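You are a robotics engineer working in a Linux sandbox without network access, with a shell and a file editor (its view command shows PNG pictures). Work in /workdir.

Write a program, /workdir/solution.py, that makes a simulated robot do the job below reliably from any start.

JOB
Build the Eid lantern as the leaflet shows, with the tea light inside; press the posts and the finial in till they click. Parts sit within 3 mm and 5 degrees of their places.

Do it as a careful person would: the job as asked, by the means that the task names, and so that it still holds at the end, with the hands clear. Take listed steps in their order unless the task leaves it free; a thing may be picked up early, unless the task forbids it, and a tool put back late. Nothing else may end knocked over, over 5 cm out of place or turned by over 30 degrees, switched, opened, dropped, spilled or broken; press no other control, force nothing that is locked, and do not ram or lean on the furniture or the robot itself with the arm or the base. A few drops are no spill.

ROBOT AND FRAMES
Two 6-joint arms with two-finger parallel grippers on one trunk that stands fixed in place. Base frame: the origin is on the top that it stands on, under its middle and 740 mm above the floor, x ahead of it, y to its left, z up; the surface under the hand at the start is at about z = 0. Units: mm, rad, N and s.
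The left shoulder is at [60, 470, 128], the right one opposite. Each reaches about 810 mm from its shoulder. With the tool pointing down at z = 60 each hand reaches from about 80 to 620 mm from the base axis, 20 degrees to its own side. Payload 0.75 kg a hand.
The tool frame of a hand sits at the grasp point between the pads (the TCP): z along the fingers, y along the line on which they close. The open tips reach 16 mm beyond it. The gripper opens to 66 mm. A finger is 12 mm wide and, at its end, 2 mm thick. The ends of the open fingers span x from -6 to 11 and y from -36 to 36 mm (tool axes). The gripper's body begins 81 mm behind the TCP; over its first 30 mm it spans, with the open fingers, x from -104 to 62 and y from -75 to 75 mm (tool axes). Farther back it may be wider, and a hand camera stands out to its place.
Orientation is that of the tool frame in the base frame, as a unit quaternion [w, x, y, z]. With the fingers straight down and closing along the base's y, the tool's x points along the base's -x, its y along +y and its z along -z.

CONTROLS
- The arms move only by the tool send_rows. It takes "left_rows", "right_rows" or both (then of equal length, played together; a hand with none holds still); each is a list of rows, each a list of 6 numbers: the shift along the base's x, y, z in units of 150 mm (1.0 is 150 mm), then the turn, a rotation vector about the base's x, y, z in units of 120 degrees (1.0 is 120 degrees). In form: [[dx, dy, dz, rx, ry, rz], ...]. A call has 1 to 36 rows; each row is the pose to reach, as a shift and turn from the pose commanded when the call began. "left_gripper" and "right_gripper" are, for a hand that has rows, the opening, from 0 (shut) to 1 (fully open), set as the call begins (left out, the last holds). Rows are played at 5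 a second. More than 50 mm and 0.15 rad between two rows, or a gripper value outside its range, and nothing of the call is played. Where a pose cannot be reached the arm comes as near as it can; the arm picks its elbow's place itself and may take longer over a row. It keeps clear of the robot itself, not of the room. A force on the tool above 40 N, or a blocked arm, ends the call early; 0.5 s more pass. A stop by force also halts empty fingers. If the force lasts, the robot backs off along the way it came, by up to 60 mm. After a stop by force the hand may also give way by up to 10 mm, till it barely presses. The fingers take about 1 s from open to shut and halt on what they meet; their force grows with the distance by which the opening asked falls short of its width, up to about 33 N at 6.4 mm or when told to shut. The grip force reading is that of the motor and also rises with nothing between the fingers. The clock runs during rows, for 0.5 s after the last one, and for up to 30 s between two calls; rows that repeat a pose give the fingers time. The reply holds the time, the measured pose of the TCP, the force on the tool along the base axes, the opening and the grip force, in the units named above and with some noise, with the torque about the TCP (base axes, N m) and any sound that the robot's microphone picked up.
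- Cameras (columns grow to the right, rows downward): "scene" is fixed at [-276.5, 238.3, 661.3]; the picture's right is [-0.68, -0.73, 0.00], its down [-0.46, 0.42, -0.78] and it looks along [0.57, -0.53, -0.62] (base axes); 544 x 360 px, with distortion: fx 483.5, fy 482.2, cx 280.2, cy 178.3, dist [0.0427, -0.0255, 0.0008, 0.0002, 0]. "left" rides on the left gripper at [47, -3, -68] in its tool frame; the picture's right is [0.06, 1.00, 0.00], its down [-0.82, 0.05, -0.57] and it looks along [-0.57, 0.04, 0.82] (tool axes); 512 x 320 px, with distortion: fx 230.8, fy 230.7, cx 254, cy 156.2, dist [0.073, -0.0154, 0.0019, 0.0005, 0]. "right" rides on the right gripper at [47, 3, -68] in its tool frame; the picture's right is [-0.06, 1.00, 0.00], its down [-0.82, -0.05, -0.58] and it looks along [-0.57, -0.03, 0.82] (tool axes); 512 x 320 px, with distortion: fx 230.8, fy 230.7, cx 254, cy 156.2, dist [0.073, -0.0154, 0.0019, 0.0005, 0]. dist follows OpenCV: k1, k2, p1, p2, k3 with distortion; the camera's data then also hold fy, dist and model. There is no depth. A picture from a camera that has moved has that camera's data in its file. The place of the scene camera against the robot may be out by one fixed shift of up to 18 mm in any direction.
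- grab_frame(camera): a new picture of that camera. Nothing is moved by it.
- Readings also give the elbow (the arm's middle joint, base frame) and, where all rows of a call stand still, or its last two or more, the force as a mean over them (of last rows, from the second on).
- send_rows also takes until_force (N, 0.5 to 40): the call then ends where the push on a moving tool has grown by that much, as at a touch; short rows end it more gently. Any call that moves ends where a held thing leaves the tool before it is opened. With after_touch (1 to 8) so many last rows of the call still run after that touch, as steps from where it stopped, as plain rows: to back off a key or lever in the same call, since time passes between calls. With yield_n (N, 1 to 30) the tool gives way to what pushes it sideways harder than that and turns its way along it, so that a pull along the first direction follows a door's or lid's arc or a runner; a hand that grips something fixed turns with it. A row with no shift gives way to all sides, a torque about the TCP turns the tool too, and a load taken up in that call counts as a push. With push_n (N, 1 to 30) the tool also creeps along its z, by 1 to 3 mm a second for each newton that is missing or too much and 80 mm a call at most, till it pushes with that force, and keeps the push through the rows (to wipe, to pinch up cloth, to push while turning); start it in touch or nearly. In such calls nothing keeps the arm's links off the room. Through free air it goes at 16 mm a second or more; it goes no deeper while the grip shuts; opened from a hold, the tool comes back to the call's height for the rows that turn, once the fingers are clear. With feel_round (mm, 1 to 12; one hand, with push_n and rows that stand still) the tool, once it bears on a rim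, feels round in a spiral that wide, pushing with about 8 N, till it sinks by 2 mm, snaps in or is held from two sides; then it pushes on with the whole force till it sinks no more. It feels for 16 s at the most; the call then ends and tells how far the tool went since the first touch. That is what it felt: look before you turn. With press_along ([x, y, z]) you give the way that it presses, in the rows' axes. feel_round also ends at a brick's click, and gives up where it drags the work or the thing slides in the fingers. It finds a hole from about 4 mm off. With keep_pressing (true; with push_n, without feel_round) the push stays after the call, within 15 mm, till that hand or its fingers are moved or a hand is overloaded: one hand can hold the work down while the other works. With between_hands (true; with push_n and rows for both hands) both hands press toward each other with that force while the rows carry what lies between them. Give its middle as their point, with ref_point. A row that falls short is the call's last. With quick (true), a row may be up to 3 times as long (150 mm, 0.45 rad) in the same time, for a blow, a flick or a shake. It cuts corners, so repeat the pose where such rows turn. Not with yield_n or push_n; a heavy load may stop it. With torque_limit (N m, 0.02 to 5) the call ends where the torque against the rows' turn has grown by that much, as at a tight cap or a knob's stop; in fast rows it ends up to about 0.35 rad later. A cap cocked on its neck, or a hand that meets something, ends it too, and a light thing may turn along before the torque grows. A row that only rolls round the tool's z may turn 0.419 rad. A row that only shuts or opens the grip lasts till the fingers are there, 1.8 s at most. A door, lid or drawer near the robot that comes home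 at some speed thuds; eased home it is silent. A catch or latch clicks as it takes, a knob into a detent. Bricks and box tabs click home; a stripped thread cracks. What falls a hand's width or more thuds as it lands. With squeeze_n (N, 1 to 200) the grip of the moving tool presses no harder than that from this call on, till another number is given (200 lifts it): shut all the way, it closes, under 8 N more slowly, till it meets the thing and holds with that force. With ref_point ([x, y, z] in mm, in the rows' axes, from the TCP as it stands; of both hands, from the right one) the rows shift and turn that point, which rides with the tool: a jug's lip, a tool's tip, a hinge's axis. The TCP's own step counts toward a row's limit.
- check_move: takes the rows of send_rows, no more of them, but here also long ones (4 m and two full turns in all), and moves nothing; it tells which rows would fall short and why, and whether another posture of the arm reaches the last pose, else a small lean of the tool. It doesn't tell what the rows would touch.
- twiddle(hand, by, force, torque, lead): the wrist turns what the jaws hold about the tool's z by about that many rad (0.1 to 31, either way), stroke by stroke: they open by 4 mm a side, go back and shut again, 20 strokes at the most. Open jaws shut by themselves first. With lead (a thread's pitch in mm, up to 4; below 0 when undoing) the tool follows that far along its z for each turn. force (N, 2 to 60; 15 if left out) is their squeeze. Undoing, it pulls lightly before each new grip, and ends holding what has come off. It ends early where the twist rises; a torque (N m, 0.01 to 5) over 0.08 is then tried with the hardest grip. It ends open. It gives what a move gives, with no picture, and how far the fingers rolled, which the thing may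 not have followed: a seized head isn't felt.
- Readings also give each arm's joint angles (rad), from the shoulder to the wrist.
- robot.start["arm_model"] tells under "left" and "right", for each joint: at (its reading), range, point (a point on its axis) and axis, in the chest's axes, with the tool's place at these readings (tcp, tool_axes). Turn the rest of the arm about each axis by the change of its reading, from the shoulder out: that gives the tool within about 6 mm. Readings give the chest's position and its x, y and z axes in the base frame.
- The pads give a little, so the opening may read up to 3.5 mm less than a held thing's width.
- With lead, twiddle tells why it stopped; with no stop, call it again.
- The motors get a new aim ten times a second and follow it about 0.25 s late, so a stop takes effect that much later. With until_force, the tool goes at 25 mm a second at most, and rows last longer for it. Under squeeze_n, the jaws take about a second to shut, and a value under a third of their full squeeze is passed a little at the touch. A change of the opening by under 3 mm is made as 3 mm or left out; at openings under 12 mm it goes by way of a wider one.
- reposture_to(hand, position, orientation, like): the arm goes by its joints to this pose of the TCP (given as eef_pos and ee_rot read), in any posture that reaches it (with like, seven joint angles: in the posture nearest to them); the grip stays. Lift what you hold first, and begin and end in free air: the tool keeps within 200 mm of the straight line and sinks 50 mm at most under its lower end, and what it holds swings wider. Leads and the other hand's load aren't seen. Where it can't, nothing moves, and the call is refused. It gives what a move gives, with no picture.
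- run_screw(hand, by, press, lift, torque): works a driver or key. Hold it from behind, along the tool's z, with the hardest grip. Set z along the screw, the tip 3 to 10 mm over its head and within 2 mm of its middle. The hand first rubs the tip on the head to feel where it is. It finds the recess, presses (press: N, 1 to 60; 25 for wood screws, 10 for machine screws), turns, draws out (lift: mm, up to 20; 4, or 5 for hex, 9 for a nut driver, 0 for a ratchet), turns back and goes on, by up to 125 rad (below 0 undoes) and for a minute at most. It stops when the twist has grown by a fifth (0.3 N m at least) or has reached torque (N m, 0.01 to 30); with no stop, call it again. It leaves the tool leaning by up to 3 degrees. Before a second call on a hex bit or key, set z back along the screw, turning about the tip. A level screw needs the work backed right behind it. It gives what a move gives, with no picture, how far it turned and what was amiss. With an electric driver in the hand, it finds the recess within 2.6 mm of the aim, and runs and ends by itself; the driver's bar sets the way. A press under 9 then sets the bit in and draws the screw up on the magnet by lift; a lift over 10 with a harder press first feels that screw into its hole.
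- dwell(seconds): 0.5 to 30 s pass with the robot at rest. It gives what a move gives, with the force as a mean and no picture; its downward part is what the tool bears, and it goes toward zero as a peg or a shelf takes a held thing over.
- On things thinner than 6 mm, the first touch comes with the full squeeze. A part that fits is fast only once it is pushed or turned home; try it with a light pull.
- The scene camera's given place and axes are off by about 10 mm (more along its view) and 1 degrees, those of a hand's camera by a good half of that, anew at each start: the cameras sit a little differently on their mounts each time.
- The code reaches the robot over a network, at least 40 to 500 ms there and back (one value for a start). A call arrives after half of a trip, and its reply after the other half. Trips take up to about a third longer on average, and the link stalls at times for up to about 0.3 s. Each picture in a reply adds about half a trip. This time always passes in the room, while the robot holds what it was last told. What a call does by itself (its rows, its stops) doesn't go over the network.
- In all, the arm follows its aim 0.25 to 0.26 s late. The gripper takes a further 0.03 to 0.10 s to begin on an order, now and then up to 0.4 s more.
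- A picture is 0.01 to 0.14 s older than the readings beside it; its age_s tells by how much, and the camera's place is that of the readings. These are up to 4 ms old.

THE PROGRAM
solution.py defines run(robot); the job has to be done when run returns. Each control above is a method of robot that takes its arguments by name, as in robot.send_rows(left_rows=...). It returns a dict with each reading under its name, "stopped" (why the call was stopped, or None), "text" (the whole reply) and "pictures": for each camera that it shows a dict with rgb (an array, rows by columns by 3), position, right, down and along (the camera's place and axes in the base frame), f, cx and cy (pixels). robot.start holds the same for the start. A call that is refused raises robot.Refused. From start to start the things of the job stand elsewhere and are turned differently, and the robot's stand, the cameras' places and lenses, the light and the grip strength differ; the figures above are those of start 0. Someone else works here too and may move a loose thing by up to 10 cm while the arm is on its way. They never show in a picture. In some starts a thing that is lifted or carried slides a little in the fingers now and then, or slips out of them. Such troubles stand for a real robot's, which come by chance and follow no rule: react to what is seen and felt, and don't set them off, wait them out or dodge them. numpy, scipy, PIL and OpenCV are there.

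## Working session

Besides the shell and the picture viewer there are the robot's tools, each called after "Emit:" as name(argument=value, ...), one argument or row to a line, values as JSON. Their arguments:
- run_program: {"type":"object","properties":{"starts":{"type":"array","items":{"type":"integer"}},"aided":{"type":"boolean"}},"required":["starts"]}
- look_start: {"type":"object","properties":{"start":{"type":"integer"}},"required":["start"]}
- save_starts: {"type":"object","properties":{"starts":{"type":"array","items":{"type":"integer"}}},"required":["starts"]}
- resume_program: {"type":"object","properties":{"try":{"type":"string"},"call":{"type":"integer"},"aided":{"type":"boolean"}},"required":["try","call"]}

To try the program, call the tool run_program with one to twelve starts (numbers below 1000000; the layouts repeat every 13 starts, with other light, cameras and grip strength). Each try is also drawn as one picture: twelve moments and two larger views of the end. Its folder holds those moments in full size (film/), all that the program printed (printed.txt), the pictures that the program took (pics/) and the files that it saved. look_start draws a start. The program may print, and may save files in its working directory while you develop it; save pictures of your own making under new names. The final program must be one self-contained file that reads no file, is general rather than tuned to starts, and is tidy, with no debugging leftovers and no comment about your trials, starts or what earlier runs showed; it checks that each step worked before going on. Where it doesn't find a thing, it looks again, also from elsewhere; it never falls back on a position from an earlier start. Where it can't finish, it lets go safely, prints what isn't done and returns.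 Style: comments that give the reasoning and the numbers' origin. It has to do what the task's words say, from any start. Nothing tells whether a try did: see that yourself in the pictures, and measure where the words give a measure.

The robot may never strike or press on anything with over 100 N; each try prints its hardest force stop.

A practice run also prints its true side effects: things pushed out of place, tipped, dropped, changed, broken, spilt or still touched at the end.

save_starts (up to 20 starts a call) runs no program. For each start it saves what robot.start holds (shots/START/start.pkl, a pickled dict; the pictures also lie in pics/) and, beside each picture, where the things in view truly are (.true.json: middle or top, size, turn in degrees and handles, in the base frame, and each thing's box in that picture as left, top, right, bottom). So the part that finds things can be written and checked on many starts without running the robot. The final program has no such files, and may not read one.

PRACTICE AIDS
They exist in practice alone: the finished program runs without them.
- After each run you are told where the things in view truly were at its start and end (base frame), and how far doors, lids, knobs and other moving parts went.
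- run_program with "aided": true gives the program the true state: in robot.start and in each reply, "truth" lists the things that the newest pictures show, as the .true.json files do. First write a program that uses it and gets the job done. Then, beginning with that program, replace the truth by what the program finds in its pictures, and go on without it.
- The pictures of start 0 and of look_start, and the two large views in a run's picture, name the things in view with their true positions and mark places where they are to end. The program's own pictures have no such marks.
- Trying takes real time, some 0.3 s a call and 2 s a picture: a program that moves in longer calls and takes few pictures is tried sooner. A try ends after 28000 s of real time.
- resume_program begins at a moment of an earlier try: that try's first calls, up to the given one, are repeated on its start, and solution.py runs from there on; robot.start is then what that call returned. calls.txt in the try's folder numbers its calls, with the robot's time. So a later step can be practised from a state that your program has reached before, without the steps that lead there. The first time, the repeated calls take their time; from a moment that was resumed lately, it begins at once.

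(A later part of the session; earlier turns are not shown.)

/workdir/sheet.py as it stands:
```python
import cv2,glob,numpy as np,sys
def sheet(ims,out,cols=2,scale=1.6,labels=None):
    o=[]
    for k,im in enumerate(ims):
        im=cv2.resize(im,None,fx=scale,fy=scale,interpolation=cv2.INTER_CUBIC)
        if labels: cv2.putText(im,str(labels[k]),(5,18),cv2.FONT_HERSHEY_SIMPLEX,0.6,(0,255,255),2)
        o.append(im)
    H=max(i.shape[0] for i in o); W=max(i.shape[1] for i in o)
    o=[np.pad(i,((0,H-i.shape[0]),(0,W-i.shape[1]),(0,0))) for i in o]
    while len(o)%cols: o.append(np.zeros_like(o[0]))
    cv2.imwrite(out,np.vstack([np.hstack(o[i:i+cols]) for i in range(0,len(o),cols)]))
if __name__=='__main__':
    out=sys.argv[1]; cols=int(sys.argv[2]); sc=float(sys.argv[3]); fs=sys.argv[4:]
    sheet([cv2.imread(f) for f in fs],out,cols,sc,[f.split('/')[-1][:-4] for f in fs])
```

```bash
cd /workdir && sed -n 120,420p runs/049_start56/log.txt | cut -c1-200 | grep -v ' inch ' | head -170
```

```text
   found base [ 263.2  -194.98    0.      0.      0.     -4.12]
 75  164.8 travel   held [ 42.17 -42.55  51.96] [ 0.11 -0.02 -0.14] F [ 1.3  1.7 -0.5] o14.7  
 76   look post 0.85/225 s0.4 MISSING ['base'] grip [-0.04 -0.   -0.    0.01  0.01 -0.02] -> held [ 41.74 -42.69  52.25] [-0.01 -0.06 -0.11]
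 76   look post 0.85/225 s0.2 MISSING ['base'] grip [ 0.   -0.    0.    0.    0.   -0.02] -> held [ 41.74 -42.69  52.25] [-0.01 -0.06 -0.09]
 76   !! SEARCH base
 77  169.0 rise     held [ 42.2  -43.4  153.63] [ 0.13 -0.06 -0.16] F [ 0.6  0.  -1.6] o14.7  
 78  172.9 travel   tool [ 269.6 -219.8  280.1] F [-1.  -1.7 -1.4] o14.7  
   found base [ 263.12 -195.29    0.      0.      0.     -4.26]
 80  178.0 travel   held [ 42.14 -43.07  51.85] [-0.03 -0.19  0.18] F [1.5 2.2 0.7] o14.7  
 81   look post 0.81/225 s0.5 MISSING ['base'] grip [-0.17 -0.02  0.01  0.02 -0.06 -0.02] -> held [ 41.57 -43.15  52.18] [-0.04 -0.12  0.28]
 81   look post 0.81/225 s0.2 MISSING ['base'] grip [-0.02 -0.    0.    0.   -0.01 -0.01] -> held [ 41.57 -43.13  52.18] [-0.04 -0.11  0.3 ]
 81   !! SEARCH base
 82  182.2 rise     held [ 42.19 -43.97 152.71] [ 0.01 -0.15  0.16] F [-0.3 -0.4 -1.1] o14.7  
 83  186.1 travel   tool [ 270.2 -220.4  280.1] F [-2.7 -2.1 -1.9] o14.7  
   found base [ 263.27 -195.16    0.      0.      0.     -4.19]
 85  191.2 travel   held [ 41.18 -42.49  51.9 ] [-0.15 -0.27 -0.09] F [ 2.5  1.3 -0.5] o14.7  
 86   look post 0.80/225 s0.4 MISSING ['base'] grip [-0.15 -0.01  0.03  0.01 -0.03 -0.01] -> held [ 40.92 -42.51  51.98] [-0.06 -0.2  -0.04]
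 86   look post 0.79/225 s0.2 MISSING ['base'] grip [-0.01 -0.    0.01  0.    0.   -0.01] -> held [ 40.92 -42.5   51.97] [-0.06 -0.2  -0.03]
 86   !! SEARCH base
 87  195.3 rise     held [ 41.2  -43.19 152.94] [-0.12 -0.27 -0.19] F [-0.9  0.5 -1.2] o14.7  
 88  199.2 travel   tool [ 270.2 -220.6  280.2] F [-2.8 -1.8 -1.9] o14.7  
   found base [ 263.33 -195.13    0.      0.     -0.     -4.15]
   !! Trouble the post does not go into its place
 90  204.3 travel   held [ 32.39 177.61  53.1 ] [-0.04 -0.26 -2.4 ] F [0.7 1.2 1.7] o14.7  
 91   look rack 0.86/168 post 0.89/225 post 0.68/217 purple 0.69/75 green  0.63/52 purple 0.67/3 s2.8  grip [-0.27 -0.06  0.12  0.04 -0.04  0.02] -> held [ 30.38 177.86  55.62] [-0.32 -0.2  -2.32]
 92  206.8 straight held [ 30.35 177.95  42.46] [-0.21 -0.06 -2.28] F [0.9 0.5 0.9] o14.7  
 93   look rack 0.80/179 post 0.87/224 purple 0.62/88 s2.1  grip [-0.3   0.07 -0.01 -0.04 -0.18  0.  ] -> held [ 29.77 177.92  42.53] [-0.37  0.07 -2.22]
102  219.6 push     held [ 29.61 178.04  20.91] [-0.41 -0.12 -1.65] F [-0.5 -0.7  4.6] o14.7  
103   look rack 0.65/188 post 0.86/271 green  0.00/4 s3.1  grip [-0.13 -0.21 -0.1   0.17 -0.28  0.08] -> held [ 29.7  178.14  21.08] [-0.25  0.13 -1.71]
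104  223.0 relax    held [ 29.91 178.23  21.05] [-0.25  0.15 -1.73] F [-0.3  0.5  0.1] o14.7  
105  224.8 grip     held [ 29.7  178.41  21.13] [-0.33  0.23 -1.73] F [ 0.2  0.4 -0.2] o29.8  
106  226.9 rise     tool [308.5 -16.3 152.2] F [ 0.  -0.4 -1.6] o29.8  
107  228.2 travel   tool [307.9 -18.3 168.5] F [-0.1  0.5 -1.2] o35.7  
108   look rack 0.94/156 post 0.99/112 post 0.73/157 purple 0.74/58 green  1.00/61 purple 0.73/26 s3.5   -> tool [307.6 -18.1 169.1]
109  231.1 straight tool [309.7 -14.8 128.1] F [0.8 0.6 1.4] o35.7  
110   look rack 0.78/180 post 0.97/203 purple 0.54/91 s2.6   -> tool [309.9 -15.  127.8]
111  233.2 straight tool [310.  -14.7 116. ] F [-1.1  0.6  1. ] o35.7  
114  237.9 grip     tool [310.2 -14.4 107.7] F [-0.5 -0.8  2.1] o14.7  
115  240.0 straight held [ 29.56 178.26  42.74] [-1.15 -0.49 -2.83] F [-0.1 -1.1 -1.7] o14.7  
116  245.3 travel   held [ 42.7  -40.95  52.95] [0.08 0.29 0.31] F [0.2 0.3 1.1] o14.7  
117   look post 0.75/294 s3.0 MISSING ['base'] grip [ 0.62 -0.21 -1.44 -0.22  0.79 -0.06] -> held [ 42.83 -41.66  54.26] [-0.14 -0.54  0.42]
117   look post 0.79/289 s0.5 MISSING ['base'] grip [-0.04 -0.01 -0.01 -0.   -0.02  0.11] -> held [ 42.84 -41.61  54.26] [-0.14 -0.52  0.31]
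117   !! SEARCH base
118  249.5 rise     held [ 43.24 -43.3  155.38] [-0.11 -0.68  0.13] F [ 0.   0.2 -0.5] o14.7  
119  253.4 travel   tool [ 269.3 -220.1  280.8] F [-2.5 -1.4 -1.6] o14.7  
121  256.4 travel   tool [ 150.1 -219.4  280. ] F [2.2 2.4 1.6] o14.7  
123  260.6 travel   tool [ 393.1 -195.   250. ] F [-2.6 -1.9 -1.8] o14.7  
   found base [ 267.4  -205.35    0.      0.      0.     -4.68]
125  264.2 travel   held [ 42.3  -41.9   51.52] [-0.15 -0.14 -0.27] F [2.  2.2 0.2] o14.7  
126   look post 0.77/293 s0.6 MISSING ['base'] grip [-0.23 -0.02 -0.09  0.   -0.14  0.08] -> held [ 41.81 -41.83  51.67] [-0.21  0.01 -0.32]
126   look post 0.73/30 post 0.77/293 s1.3 MISSING ['base'] grip [-0.01 -0.01 -0.    0.   -0.01  0.06] -> held [ 38.14 -31.59  52.12] [-0.21  0.05  1.04]
126   !! SEARCH base
127  268.3 rise     held [ 37.6  -30.59 155.76] [-0.19  0.09  0.69] F [ 0.6  0.7 -1.8] o14.7  
128  272.2 travel   tool [ 270.5 -220.   279.2] F [-1.  -1.9 -2.3] o14.7  
130  275.2 travel   tool [ 150.7 -220.3  280.2] F [1.1 1.8 1. ] o14.7  
   found base [ 266.35 -195.5     0.      0.      0.     -4.47]
132  280.8 travel   held [ 41.77 -42.56  52.03] [-0.19 -0.02 -0.13] F [0.1 0.  1.1] o14.7  
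133   look post 0.78/293 s0.4 MISSING ['base'] grip [-0.13 -0.01 -0.08 -0.   -0.06  0.05] -> held [ 41.68 -42.36  51.86] [-0.27  0.01 -0.11]
133   look base 0.52/249 post 1.00/16 post 0.78/293 s2.1  grip [-0.01 -0.01 -0.    0.   -0.01  0.05] -> held [ 33.46 -30.61  53.11] [-0.13  0.07 -0.15]
134  283.7 straight held [ 42.34 -42.45  39.35] [0.01 0.08 0.12] F [0.3 0.4 1.3] o14.7  
135   look post 0.88/51 post 0.75/293 s1.2 MISSING ['base'] grip [ 0.05 -0.01  0.04  0.01  0.03  0.01] -> held [ 42.14 -42.63  39.32] [-0.12 -0.02  0.17]
135   look post 0.96/57 post 0.75/293 s0.9 MISSING ['base'] grip [-0.   -0.    0.01  0.   -0.    0.01] -> held [ 38.69 -45.54  39.28] [-0.12 -0.07 -2.27]
135   !! SEARCH base
136  287.9 rise     held [ 39.36 -47.59 155.99] [ 0.17 -0.12 -2.62] F [-0.1  0.4 -1.9] o14.7  
137  291.8 travel   tool [ 269.9 -219.9  280.7] F [-1.7 -2.1 -1.9] o14.7  
   found base [ 267.09 -196.03    0.      0.      0.     -4.53]
139  296.9 travel   held [ 42.73 -41.98  51.93] [ 0.12  0.05 -0.15] F [1.8 1.6 0.3] o14.7  
140   look base 0.53/248 post 0.96/26 post 0.75/293 s4.3  grip [-0.16  0.01 -0.05 -0.01 -0.05  0.01] -> held [ 34.38 -32.02  51.87] [ 0.13  0.27 -0.02]
141  299.7 straight held [ 42.14 -42.08  38.46] [0.22 0.24 0.08] F [ 1.2 -0.9  0.7] o14.7  
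142   look post 0.85/48 post 0.76/295 s1.3 MISSING ['base'] grip [ 0.05 -0.02 -0.14  0.    0.07  0.02] -> held [ 42.   -42.44  38.46] [0.1  0.09 0.2 ]
142   look post 0.96/57 post 0.76/295 s0.7 MISSING ['base'] grip [ 0.   -0.    0.   -0.    0.01  0.01] -> held [ 39.81 -45.12  38.42] [ 0.09  0.03 -1.4 ]
142   !! SEARCH base
143  303.7 rise     held [ 41.   -46.11 156.2 ] [ 0.31 -0.07 -1.68] F [-0.3  0.2 -2.2] o14.7  
144  307.6 travel   tool [ 270.4 -220.2  280. ] F [-1.9 -1.2 -1.5] o14.7  
   found base [ 273.18 -197.77    0.      0.      0.     -5.12]
146  311.0 travel   held [ 41.15 -42.18  52.46] [ 0.02 -0.08 -0.11] F [1.7 2.2 0.6] o14.7  
147   !! SLIDE post [-0.59 -0.14  2.01  0.28 -0.72 -0.65]
147   look base 0.98/130 post 0.85/230 post 0.88/278 s2.5  grip [-0.02  0.    0.01 -0.01 -0.   -0.08] -> held [ 39.84 -44.97  50.25] [0.4  0.89 0.86]
148  314.1 straight held [ 41.95 -41.81  39.53] [-0.01  0.1  -0.02] F [ 0.5 -0.2  0.8] o14.7  
149   look base 0.96/129 post 0.89/235 post 0.90/278 s1.7  grip [ 0.04  0.01  0.   -0.01  0.03  0.01] -> held [ 42.34 -42.    39.63] [ 0.02  0.02 -0.05]
157  325.4 push     held [ 41.14 -42.55  18.52] [ 0.14 -0.56 -0.01] F [1.  1.1 3.7] o14.7  
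158   look base 0.86/140 post 0.84/192 post 0.91/278 s1.2  grip [-0.11  0.06 -0.07 -0.07 -0.14  0.1 ] -> held [ 41.84 -42.3   18.94] [ 0.21 -0.39  0.08]
159  328.4 push     held [ 40.65 -42.27  17.97] [ 0.15 -0.54  0.08] F [-0.   0.9 14.1] o14.7  
160  330.0 push     held [ 40.54 -41.99  16.19] [ 0.26 -0.54  0.09] F [ 1.4  1.5 15.6] o14.7  heard: snap
161  333.0 relax    held [ 40.3  -42.41  16.39] [ 0.28 -0.77 -0.02] F [-0.1  0.2 -1.4] o14.7  
162  334.9 grip     held [ 41.05 -42.24  16.49] [ 0.27 -0.54 -0.02] F [ 0.6  0.3 -0.1] o35.7  
163  337.1 rise     tool [ 316.6 -242.5  147.1] F [-0.1 -0.9 -1.8] o35.7  
== checkpoint 03 call 163 t 337.1
!! MOVED lantern base [ 278. -195.   11.] -> [ 280. -166.   11.] yaw -171.0 tilt 0
164  341.1 travel   tool [249.3 -59.8 168.6] F [-1.1 -3.1 -0.6] o35.7  
165   look rack 0.69/357 post 0.93/110 post 0.98/128 purple 0.59/75 green  0.35/57 purple 0.73/11 s3.0   -> tool [248.8 -60.5 168.2]
166  343.6 straight tool [248.8 -58.3 127.9] F [-0.1  1.3  0.8] o35.7  
167   look rack 0.74/328 post 0.91/168 post 0.95/126 purple 0.79/43 green  0.50/10 s3.6   -> tool [248.9 -58.4 127.5]
168  345.5 straight tool [249.5 -57.8 116.4] F [0.8 1.1 0.6] o35.7  
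171  350.3 grip     tool [250.6 -59.3 108.9] F [-0.1  0.1  3.7] o14.7  
172  352.3 straight held [-36.35 131.32  41.88] [-0.54 -0.24 -2.34] F [-0.1  0.1 -1.5] o14.7  
173  354.4 travel   held [-42.7   42.84  51.3 ] [ 0.04  0.   -0.28] F [ 1.3  4.1 -1.5] o14.7  
174   look post 0.85/274 s1.3 MISSING ['base'] grip [-0.05 -0.44 -0.05  0.18 -0.07 -0.31] -> held [-42.61  42.73  51.25] [0.25 0.03 0.06]
174   look base 0.52/165 post 0.85/274 s3.5  grip [ 0.    0.01 -0.   -0.   -0.   -0.09] -> held [-37.74  43.07  51.37] [  0.25   0.   -12.23]
175  358.9 straight held [-42.18  43.27  38.3 ] [-0.05  0.2  -0.08] F [0.8 1.1 1.3] o14.7  
176   look post 0.90/274 s0.5 MISSING ['base'] grip [ 0.01  0.01 -0.04 -0.   -0.03 -0.09] -> held [-42.84  43.26  38.33] [-0.23  0.23  0.05]
176   look base 0.80/159 post 0.90/274 s1.6  grip [-0.    0.01 -0.   -0.   -0.   -0.05] -> held [-43.48  28.93  38.38] [-0.23  0.23  0.19]
182  368.7 push     held [-47.37  35.3   29.35] [-0.38  0.27  0.69] F [-0.4 -0.9 13.3] o14.7  
183   look base 0.84/144 post 0.89/274 s1.2  grip [-0.35 -0.35 -0.28  0.29 -0.22  0.01] -> held [-46.98  35.65  29.84] [-0.04  0.37  0.4 ]
184  371.8 relax    held [-46.65  35.21  29.93] [-0.02  0.21  0.41] F [-0.5  0.5 -1.5] o14.7  
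185  373.2 straight held [-46.71  34.99  44.96] [-0.24 -0.04  0.3 ] F [-0.9  0.5 -1.8] o14.7  
186  374.6 travel   held [-41.11  41.28  51.86] [ 0.28  0.08 -0.23] F [-0.6 -3.  -0.2] o14.7  
187   look base 0.98/140 post 0.71/235 post 0.89/274 s2.2  grip [ 0.15  0.19 -0.08 -0.12  0.02 -0.03] -> held [-42.23  41.14  51.83] [ 0.07  0.05 -0.05]
188  377.5 straight held [-41.54  41.56  39.05] [ 0.16 -0.   -0.07] F [ 0.1 -0.4  0.8] o14.7  
189   look base 0.93/146 post 0.71/242 post 0.87/274 s1.8  grip [ 0.04  0.06 -0.01 -0.05  0.02 -0.  ] -> held [-41.68  41.4   38.88] [ 0.16 -0.07 -0.05]
197  389.1 push     held [-43.53  40.7   18.86] [-0.11 -0.31  0.03] F [1.  1.  7.1] o14.7  
198   look base 0.83/160 post 0.67/209 post 0.91/273 s1.3  grip [-0.38 -0.   -0.02  0.01 -0.41 -0.03] -> held [-42.47  41.83  19.07] [-0.07  0.01 -0.42]
199  392.2 push     held [-42.21  41.75  18.5 ] [-0.1   0.09 -0.45] F [ 0.9  0.4 13.8] o14.7  
200  393.8 push     held [-42.09  41.15  16.34] [-0.12 -0.07 -0.35] F [ 1.   2.2 14.9] o14.7  heard: snap
201  396.9 relax    held [-42.09  41.15  16.54] [-0.12 -0.07 -0.44] F [ 0.  -0.9 -0.8] o14.7  
202  398.7 grip     held [-42.82  41.81  16.41] [-0.27  0.1  -0.44] F [-0.2 -0.4 -0.6] o35.7  
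203  400.7 rise     tool [ 228.3 -135.6  149.8] F [-0.3  0.2 -1.4] o35.7  
== checkpoint 04 call 203 t 400.7
204  403.1 travel   tool [256.3  -2.5 168.4] F [-1.1 -4.6 -1.1] o35.7  
205   look rack 1.00/206 post 0.96/126 purple 0.98/47 green  1.00/2 s1.7   -> tool [256.3  -2.5 169.1]
206  405.9 straight tool [256.   -2.7 128. ] F [0.9 0.7 1.4] o35.7  
207   look rack 0.87/247 post 0.93/168 purple 0.82/17 s2.0   -> tool [255.8  -2.9 127.6]
208  408.1 straight tool [256.   -2.8 115.4] F [0.3 0.  0.9] o35.7  
211  412.8 grip     tool [256.9  -3.8 108.4] F [ 0.3 -0.6  2.4] o14.7  
212  414.8 straight held [  2.14 169.31  42.09] [ -0.45   0.   -15.11] F [-0.7 -0.6 -1.4] o14.7  
213  418.5 travel   held [-42.01 -41.4   53.66] [ 0.08 -0.05  0.41] F [2.5 2.8 1. ] o14.7  
214   look post 0.97/30 post 0.85/221 post 0.80/291 s4.1  grip [ 0.16 -0.23 -2.2  -0.21  0.26 -0.14] -> held [-40.18 -46.77  55.63] [-0.09 -0.17  1.06]
215  421.8 straight held [-41.92 -41.87  40.1 ] [-0.13 -0.05 -0.01] F [1.4 0.9 1.3] o14.7  
216   !! SLIDE post [-0.37 -0.12  1.59  0.17 -0.55 -0.08]
216   look post 0.97/66 post 0.87/235 post 0.92/278 s3.0  grip [-0.01 -0.    0.01 -0.    0.   -0.01] -> held [-41.13 -42.31  38.4 ] [0.03 0.57 0.11]
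224  433.9 push     held [-43.16 -42.6   19.67] [0.29 0.12 0.23] F [1.2 1.9 2.2] o14.7  
225   look post 1.00/58 post 0.82/195 post 0.90/277 s1.0  grip [-0.33  0.   -0.09  0.02 -0.41 -0.05] -> held [-41.5  -42.65  19.73] [0.4  0.66 0.57]
226  437.5 push     held [-42.32 -42.96  18.51] [0.53 0.42 0.62] F [ 0.2  0.6 12.4] o14.7  
227  439.2 push     held [-42.35 -43.59  16.63] [0.64 0.3  0.52] F [ 1.2  1.  14.9] o14.7  heard: snap
228  442.3 relax    held [-42.3  -43.72  16.82] [0.63 0.18 0.51] F [-0.2 -1.6 -0.9] o14.7  
229  444.3 grip     held [-42.29 -43.62  16.92] [0.63 0.18 0.51] F [-0.3 -0.5 -0.4] o35.7  
230  446.4 rise     tool [ 243.  -218.   149.3] F [-0.5 -0.7 -1.2] o35.7  
== checkpoint 05 call 230 t 446.4
231  450.4 travel   tool [ 333.3 -542.5   77.3] F [ 0.8 -0.2  1.1] o61.7  
232   look tea li 0.93/128 s5.4   -> tool [ 329.7 -542.9   77.6]
233  453.1 straight tool [ 338.3 -542.3   41.4] F [-9.   0.1 23.9] o61.5  
234   look tea li 0.95/183 s1.6   -> tool [ 338.5 -542.6   41.3]
235  454.9 straight tool [ 338.2 -542.6   41.5] F [-0.9 -0.7  4.1] o61.7 stopped in row 2 (right hand): the force on the tool passed its limit at 47 N (the readings are from after the stop); the comma
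237  457.6 relax    tool [ 338.8 -542.7   41.7] F [ 0.5 -0.3 -1.6] o61.7  stops so far: 1, the hardest at 47 N
238  460.3 grip     tool [ 339.5 -542.7   42.2] F [ 0.2  0.  -0.3] o36.1  stops so far: 1, the hardest at 47 N
239  462.3 straight held [  21.6  -374.56   22.98] [-0.12 -0.37 -6.81] F [ 0.8  0.1 -1.5] o36.1  stops so far: 1, the hardest at 47 N
240  470.4 travel   held [ 2.77  0.32 47.  ] [ 0.18 -0.96  0.38] F [0.1 1.  2.3] o36.1  stops so far: 1, the hardest at 47 N
241   look base 0.70/179 post 0.98/56 post 1.00/34 tea li 0.74/183 s3.0  grip [-0.49 -0.3  -0.68  0.05  0.68 -0.01] -> held [-0.88  4.87 47.79] [ 0.13 -0.26 -0.21]
242  474.1 straight held [ 3.71 -0.43 34.32] [ 0.28 -0.68  0.3 ] F [-0.6  0.5  0.9] o36.1  stops so far: 1, the hardest at 47 N
243   look base 0.65/160 post 0.99/107 post 0.90/92 post 0.00/3 post 0.98/52 tea li 0.73/183 s2.6  grip [-0.    0.01 -0.   -0.07 -0.05  0.01] -> held [ 3.78 -0.5  34.27] [ 0.37 -0.6   0.3 ]
251  485.6 push     held [ 0.41  0.4  21.94] [ 0.82 -1.48  0.24] F [-1.   1.2  6.9] o36.1  stops so far: 1, the hardest at 47 N
252   look base 0.54/187 post 0.98/41 post 0.99/74 post 0.98/47 tea li 0.70/183 s1.4  grip [-0.45  0.05  0.48 -0.2   0.38 -0.03] -> held [-0.07  0.8  21.58] [ 1.05 -1.07  0.19]
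253  488.7 relax    held [-0.21  1.05 21.84] [ 1.46 -1.44  0.47] F [-1.2  0.8 -0.7] o36.1  stops so far: 1, the hardest at 47 N
254  490.1 straight held [ 2.75  1.06 40.5 ] [ 1.55 -2.21  0.45] F [-0.8  0.3 -1.9] o36.1  stops so far: 1, the hardest at 47 N
255  494.6 travel   held [ 4.73 -0.1  47.46] [-0.09 -0.85  0.19] F [0.4 0.7 1.2] o36.1  stops so far: 1, the hardest at 47 N
256   look base 0.73/177 post 1.00/12 post 1.00/24 tea li 0.87/183 s3.8  grip [ 0.63 -0.05 -0.46  0.01  0.33  0.02] -> held [ 8.23  1.43 47.82] [-0.24 -0.69  1.42]
257  498.4 straight held [ 4.56 -0.36 34.38] [ 0.29 -0.81  0.02] F [ 0.4 -0.3  1.1] o36.1  stops so far: 1, the hardest at 47 N
258   look base 0.69/179 post 0.85/53 post 1.00/35 post 0.98/49 tea li 0.90/184 s3.1  grip [ 0.06 -0.01 -0.18  0.   -0.56  0.04] -> held [ 4.52 -0.56 34.61] [ 0.09 -1.38  0.12]
266  510.2 push     held [ 0.27 -0.68 21.96] [ 0.21 -1.51  0.24] F [-0.9  1.4  6. ] o36.1  stops so far: 1, the hardest at 47 N
267   look base 0.59/181 post 0.98/43 post 1.00/45 post 0.99/70 tea li 0.98/184 s1.4  grip [-0.14  0.02  0.1  -0.11 -1.19 -0.02] -> held [ 0.75 -1.01 22.07] [ 0.18 -2.84  0.24]
268  513.1 relax    held [ 1.67 -1.99 22.29] [ 0.05 -3.04  0.36] F [ 0.2  0.8 -0.5] o36.1  stops so far: 1, the hardest at 47 N
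269  514.7 straight held [ 4.04 -1.83 40.59] [ 0.11 -3.56  0.48] F [-0.6 -0.1 -1.5] o36.1  stops so far: 1, the hardest at 47 N
270  519.1 travel   held [ 3.54  0.66 48.01] [ 0.45 -0.93 -0.14] F [0.4 0.1 0.3] o36.1  stops so far: 1, the hardest at 47 N
271   look base 0.66/168 post 0.75/88 post 0.98/61 post 1.00/47 tea li 0.72/184 s2.5  grip [0.   0.   0.01 0.02 0.25 0.05] -> held [ 0.73  3.42 48.01] [ 0.5  -0.56 -0.24]
272  522.4 straight held [ 2.46  0.44 34.22] [ 0.14 -0.81 -0.12] F [0.4 0.1 1. ] o36.1  stops so far: 1, the hardest at 47 N
273   look base 0.66/170 post 0.98/87 post 0.86/85 post 0.00/3 post 0.96/52 tea li 0.74/184 s1.4  grip [ 0.03  0.   -0.02  0.03  0.25  0.03] -> held [ 2.32  0.36 34.53] [ 0.2  -0.58 -0.08]
281  533.8 push     held [ 0.19  0.82 21.74] [ 0.73 -1.17  0.38] F [-0.4  0.8  6.4] o36.1  stops so far: 1, the hardest at 47 N
282   look base 0.61/180 post 1.00/41 post 0.94/64 post 0.98/46 tea li 0.62/183 s1.8  grip [-0.33  0.04  0.41 -0.06  0.9  -0.03] -> held [ 0.08  1.18 21.46] [ 0.84 -0.26  0.49]
283  536.5 relax    held [ 0.29  0.2  21.87] [ 1.35 -0.52  0.6 ] F [-0.5 -0.4 -0.6] o36.1  stops so far: 1, the hardest at 47 N
284  538.0 straight held [ 3.09  0.43 40.44] [ 1.37 -1.37  0.58] F [-0.3  0.9 -2. ] o36.1  stops so far: 1, the hardest at 47 N
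```

```bash
cd /workdir && python3 sheet.py /tmp/a.png 3 1 runs/049_start56/fit_012.jpg runs/049_start56/fit_029.jpg runs/049_start56/fit_056.jpg runs/049_start56/fit_061.jpg runs/049_start56/fit_133.jpg runs/049_start56/fit_147.jpg; ls runs/049_start56 | grep -v '^fit\|^look_' ; cat relook.py t_wall3.py; cat devhooks.py
```

```text
calls.txt
cp_00.pkl
cp_02.pkl
cp_03.pkl
cp_04.pkl
cp_05.pkl
cp_fail.pkl
cp_survey.pkl
film
film.png
log.txt
pics
printed.txt
solution.py
from dev import *
import os
_c=os.getcwd(); os.chdir('/workdir/tmp'); exec(open('/workdir/devhooks.py').read().split("@hook(Arm,'send')")[0]); 
_h=open('/workdir/devhooks.py').read(); exec(_h[_h.index('def overlay'):_h.index("@hook(World,'fit')")]); os.chdir(_c)
def load(f):
    st,pd,need=pickle.load(open(f,'rb'))
    n=int(f.split('_start')[1].split('/')[0]); J=Job(Fake(n if os.path.exists(f'/workdir/shots/{n}') else n%13)); restore(J,st)
    p=Picture.__new__(Picture); p.__dict__=pd; p.rgb=p.rgb.astype(np.float32)
    return J,p,[J.world.things[i] for i in need]
if __name__=='__main__':
    ims=[]; x0,y0,x1,y1,sc=map(int,sys.argv[1].split(','))
    for f in sys.argv[2:]:
        J,p,need=load(f); fit=J.world.fit(p,J.with_load(*need))
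        print(f[-7:-4],' '.join('%s %.2f/%d'%(t.name[:6],fit.shares[t],fit.counts[t]) for t in fit.shares if fit.counts[t]),'s%.1f'%fit.surprise)
        ims.append(overlay(fit,p,sc)[y0*sc:y1*sc,x0*sc:x1*sc])
    sheet(ims,'/workdir/tmp/s.png',min(len(ims),max(1,1600//((x1-x0)*sc))),1)
from relook import *
def pic_from(J,f):
    d=json.load(open(f[:-4]+'.json')); d['rgb']=cv2.imread(f)[:,:,::-1]
    p=Picture(d,J.arm.gains); p.q=J.arm.inverse(p.read@inv(J.arm.nominal_mount)); p.opening=66.; return p
def surveyed(d):
    n=int(d.split('start')[1]); J=Job(Fake(n%13)); restore(J,pickle.load(open(d+'/cp_survey.pkl','rb')))
    return J,[pic_from(J,f) for f in sorted(glob.glob(d+'/pics/*_right.png'))[1:6]]
if __name__=='__main__':
    ims=[]
    for d in sorted(glob.glob('runs/044_start*')):
        J,P=surveyed(d); p=P[0]; C=inv(J.arm.camera(p))
        xs,ys=np.arange(0,750,2.),np.arange(-450,-900,-2.)
        g=np.stack(np.meshgrid(xs,ys),-1); px=p.project(apply(C,np.dstack([g,np.zeros(g.shape[:2])])))
        im=(p.sample(px)*p.inside(px)[...,None]).clip(0,255).astype(np.uint8)[:,:,::-1].copy()
        for y in (-600,-650,-700,-750): cv2.line(im,(0,int((-450-y)/2)),(30,int((-450-y)/2)),(0,0,255),1); cv2.line(im,(320,int((-450-y)/2)),(400,int((-450-y)/2)),(0,0,255),1)
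        ims.append(im)
    sheet(ims,'tmp/s.png',4,1.0,[int(d.split('start')[1])%13 for d in sorted(glob.glob('runs/044_start*'))])


# ======== development only
import pickle, os, time, traceback, copy
np.set_printoptions(precision=2, suppress=True, linewidth=200)
class Rec:
    def __init__(s, robot): s.r=robot; s.start=robot.start; s.Refused=robot.Refused; s.n=0; s.last=None; s.truth=robot.start.get('truth'); s.t=0; s.npic=0
    def watch(s):
        seen=s.__dict__.setdefault('seen',{})
        for t in s.truth:
            if any(k in t['name'] for k in ('base','rack','roof','tea','finial','board')):
                c=np.array(t['centre']); old=seen.get(t['name']); J=DEV['job']
                held=J is not None and J.held is not None and J.held.name.split()[0] in t['name']
                if old is not None and not held and not old[1] and np.linalg.norm(c-old[0])>8: log('!! MOVED',t['name'],old[0],'->',c,'yaw',t['yaw'],'tilt',t['tilt'])
                seen[t['name']]=(c,held)
    def __getattr__(s,name):
        if name.startswith('__'): raise AttributeError(name)
        def call(**kw):
            s.n+=1; r=getattr(s.r,name)(**kw)
            if r.get('truth'):
                s.truth=r['truth']; s.watch()
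            if name=='grab_frame': s.npic+=1
            s.t=r.get('t',s.t); s.last=r
            return r
        return call
LOG=open('log.txt','w'); DEV={'verbose':True,'draw':True,'job':None,'point':None}
def log(*a): print(*a,file=LOG,flush=True)
def hook(cls,name):
    def deco(f):
        old=getattr(cls,name)
        setattr(cls,name,lambda s,*a,**k:f(old,s,*a,**k))
    return deco
def rel(J):
    """held thing against the base, else the tool in the world"""
    if J is None: return ''
    if J.held is not None and J.base.pose is not None:
        T=inv(J.base.pose)@J.world.where(J.held); v=six(turn(Z*-(yaw_of(T)-wrap(yaw_of(T),np.pi/2)))@T)
        return 'held %s %s'%(T[:3,3],v[3:]/DEG)
    return 'tool %s'%J.arm.tool()[:3,3].round(1)
@hook(Arm,'send')
def _(old,s,aims,opening=None,**k):
    import sys
    try: ok=old(s,aims,opening,**k)
    except Lost:
        log('%3d %6.1f !! LOST'%(s.robot.n,s.robot.t),DEV['job'].held and DEV['job'].held.name,rel(DEV['job']),'o%.1f'%s.opening,s.stopped,s.robot.last['text'].partition('heard')[2][:40]); raise
    r=s.robot.last
    extra=[l for l in r['text'].split('\n') if not l.startswith(('t:','left_','right_','chest','right joints'))]
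    f=sys._getframe(2); who=f.f_code.co_name
    if who=='follow': who=f.f_back.f_code.co_name
    if s.side=='right': log('%3d %6.1f %-8s'%(s.robot.n,s.robot.t,who),rel(DEV['job']),'F',s.force.round(1),'o%.1f'%s.opening,s.stopped or '',' '.join(extra)[:200])
    return ok
def overlay(fit,pic,scale=2):
    im=(255*np.clip(pic.rgb/255,0,1)**0.75).astype(np.uint8)[:,:,::-1]
    im=cv2.resize(im,None,fx=scale,fy=scale,interpolation=cv2.INTER_CUBIC)
    for i,m in fit.marks.items():
        if not len(m.points): continue
        T=fit.items[i][2]; g,w=m.choose(T,1.5); uv=pic.project(apply(T,m.points))
        for p,ww in zip(uv,w):
            cv2.circle(im,tuple(int(v) for v in ((p+0.5)*scale-0.5)*16),12,(0,255,0) if ww>0.15 else (0,0,255),-1,cv2.LINE_AA,4)
    return im
def state(J):
    W=J.world; idx=lambda o: None if o is None else 'arm' if o is J.arm else W.things.index(o)
    return copy.deepcopy(dict(arm={k:v for k,v in J.arm.__dict__.items() if k!='robot'},cov=W.cov,last_q=W.last_q,leaflet=J.leaflet,held=idx(J.held),
        things=[(t.name,t.pose,idx(t.on)) for t in W.things],extra={k:v for k,v in J.__dict__.items() if k in ('fixtures',)},seats=[(idx(t),idx(s.on),s.pose,s.turns,s.rim) for t,s in J.seats.items()],homes=[(idx(t),idx(s.on),s.pose,s.turns,s.rim) for t,s in J.homes.items()]))
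def restore(J,st):
    st=copy.deepcopy(st); W=J.world; J.arm.__dict__.update(st['arm']); W.cov,W.last_q,J.leaflet=np.pad(st['cov'],(0,len(W.cov)-len(st['cov']))),st['last_q'],st['leaflet']
    ref=lambda i: None if i is None else J.arm if i=='arm' else W.things[i]
    for t,(name,T,on) in zip(W.things,st['things']):
        t.name,t.pose,t.on=name,T,ref(on)
        if 'panel' in name: t.shape=PANELS[name.split()[0]]
    J.held=ref(st['held']); J.__dict__.update(st['extra']); J.seats={ref(t):Seat(ref(o),*r) for t,o,*r in st.get('seats',[])}; J.homes={ref(t):Seat(ref(o),*r) for t,o,*r in st.get('homes',[])}
def checkpoint(J,tag):
    n=J.robot.n; pickle.dump(state(J),open('cp_%s.pkl'%tag,'wb')); log('== checkpoint',tag,'call',n,'t',J.robot.t)
@hook(World,'fit')
def _(old,s,pic,wanted,*a,**k):
    fit=old(s,pic,wanted,*a,**k); DEV['fit']=fit
    return fit
@hook(Bench,'study')
def _(old,s,pic,*needed):
    n=s.robot.n; before=rel(s); held=None if s.held is None else s.held.pose.copy()
    fresh=s.robot.last is not None and 'pictures' in s.robot.last and not hasattr(pic,'n'); pic.n=n
    if DEV['draw'] and fresh and s.finial.pose is not None:
        p=copy.copy(pic); p._maps={}; p.rgb=pic.rgb.astype(np.float16)
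        pickle.dump((state(s),p.__dict__,[s.world.things.index(t) for t in needed]),open('look_%03d.pkl'%n,'wb'))
    missing=old(s,pic,*needed); fit=DEV['fit']
    if s.finial.pose is not None:
        log('%3d   look'%n,' '.join('%s %.2f/%d'%(t.name[:6],fit.shares[t],fit.counts[t]) for t in fit.shares if fit.counts[t]),'s%.1f'%fit.surprise,
            'MISSING %s'%[t.name for t in missing] if missing else '','' if held is None else 'grip %s'%(gap(held,s.held.pose)*[1,1,1,57.3,57.3,57.3]),'->',rel(s))
        if DEV['draw']: cv2.imwrite('fit_%03d.jpg'%n,overlay(fit,pic))
    return missing
@hook(Handling,'follow_slide')
def _(old,s,pic):
    a=s.held.pose; old(s,pic)
    if s.held.pose is not a: log('%3d   !! SLIDE'%s.robot.n,s.held.name,gap(a,s.held.pose)*[1,1,1,57.3,57.3,57.3])
@hook(Bench,'search')
def _(old,s,thing,*a,**k):
    log('%3d   !! SEARCH'%s.robot.n,thing.name); r=old(s,thing,*a,**k); log('   found',thing.name,six(s.world.where(thing))*[1,1,1,57.3,57.3,57.3]); return r
@hook(Handling,'sits')
def _(old,s,part,*a,**k):
    ok=old(s,part,*a,**k); log('  seated' if ok else '  !! NOT seated',part.name,six(inv(s.seats[part].pose)@part.pose)*[1,1,1,57.3,57.3,57.3]); return ok
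@hook(Trouble,'__init__')
def _(old,s,*a):
    old(s,*a); log('   !! %s'%type(s).__name__,*a)
@hook(Lost,'__init__')
def _(old,s,*a):
    old(s,*a)
    if 'fingers' not in a[0]: log('   !! Lost',*a)
@hook(Handling,'shove')
def _(old,s,part):
    log('   !! SHOVE',part.name,part.pose[:3,3]); old(s,part); log('   shoved to',part.pose[:3,3])
def begin(robot,resume=None):
    J=Job(Rec(robot)); DEV['job']=J
    if resume:
        st=pickle.load(open(resume,'rb')); restore(J,st[0] if isinstance(st,tuple) else st)
    return J
```

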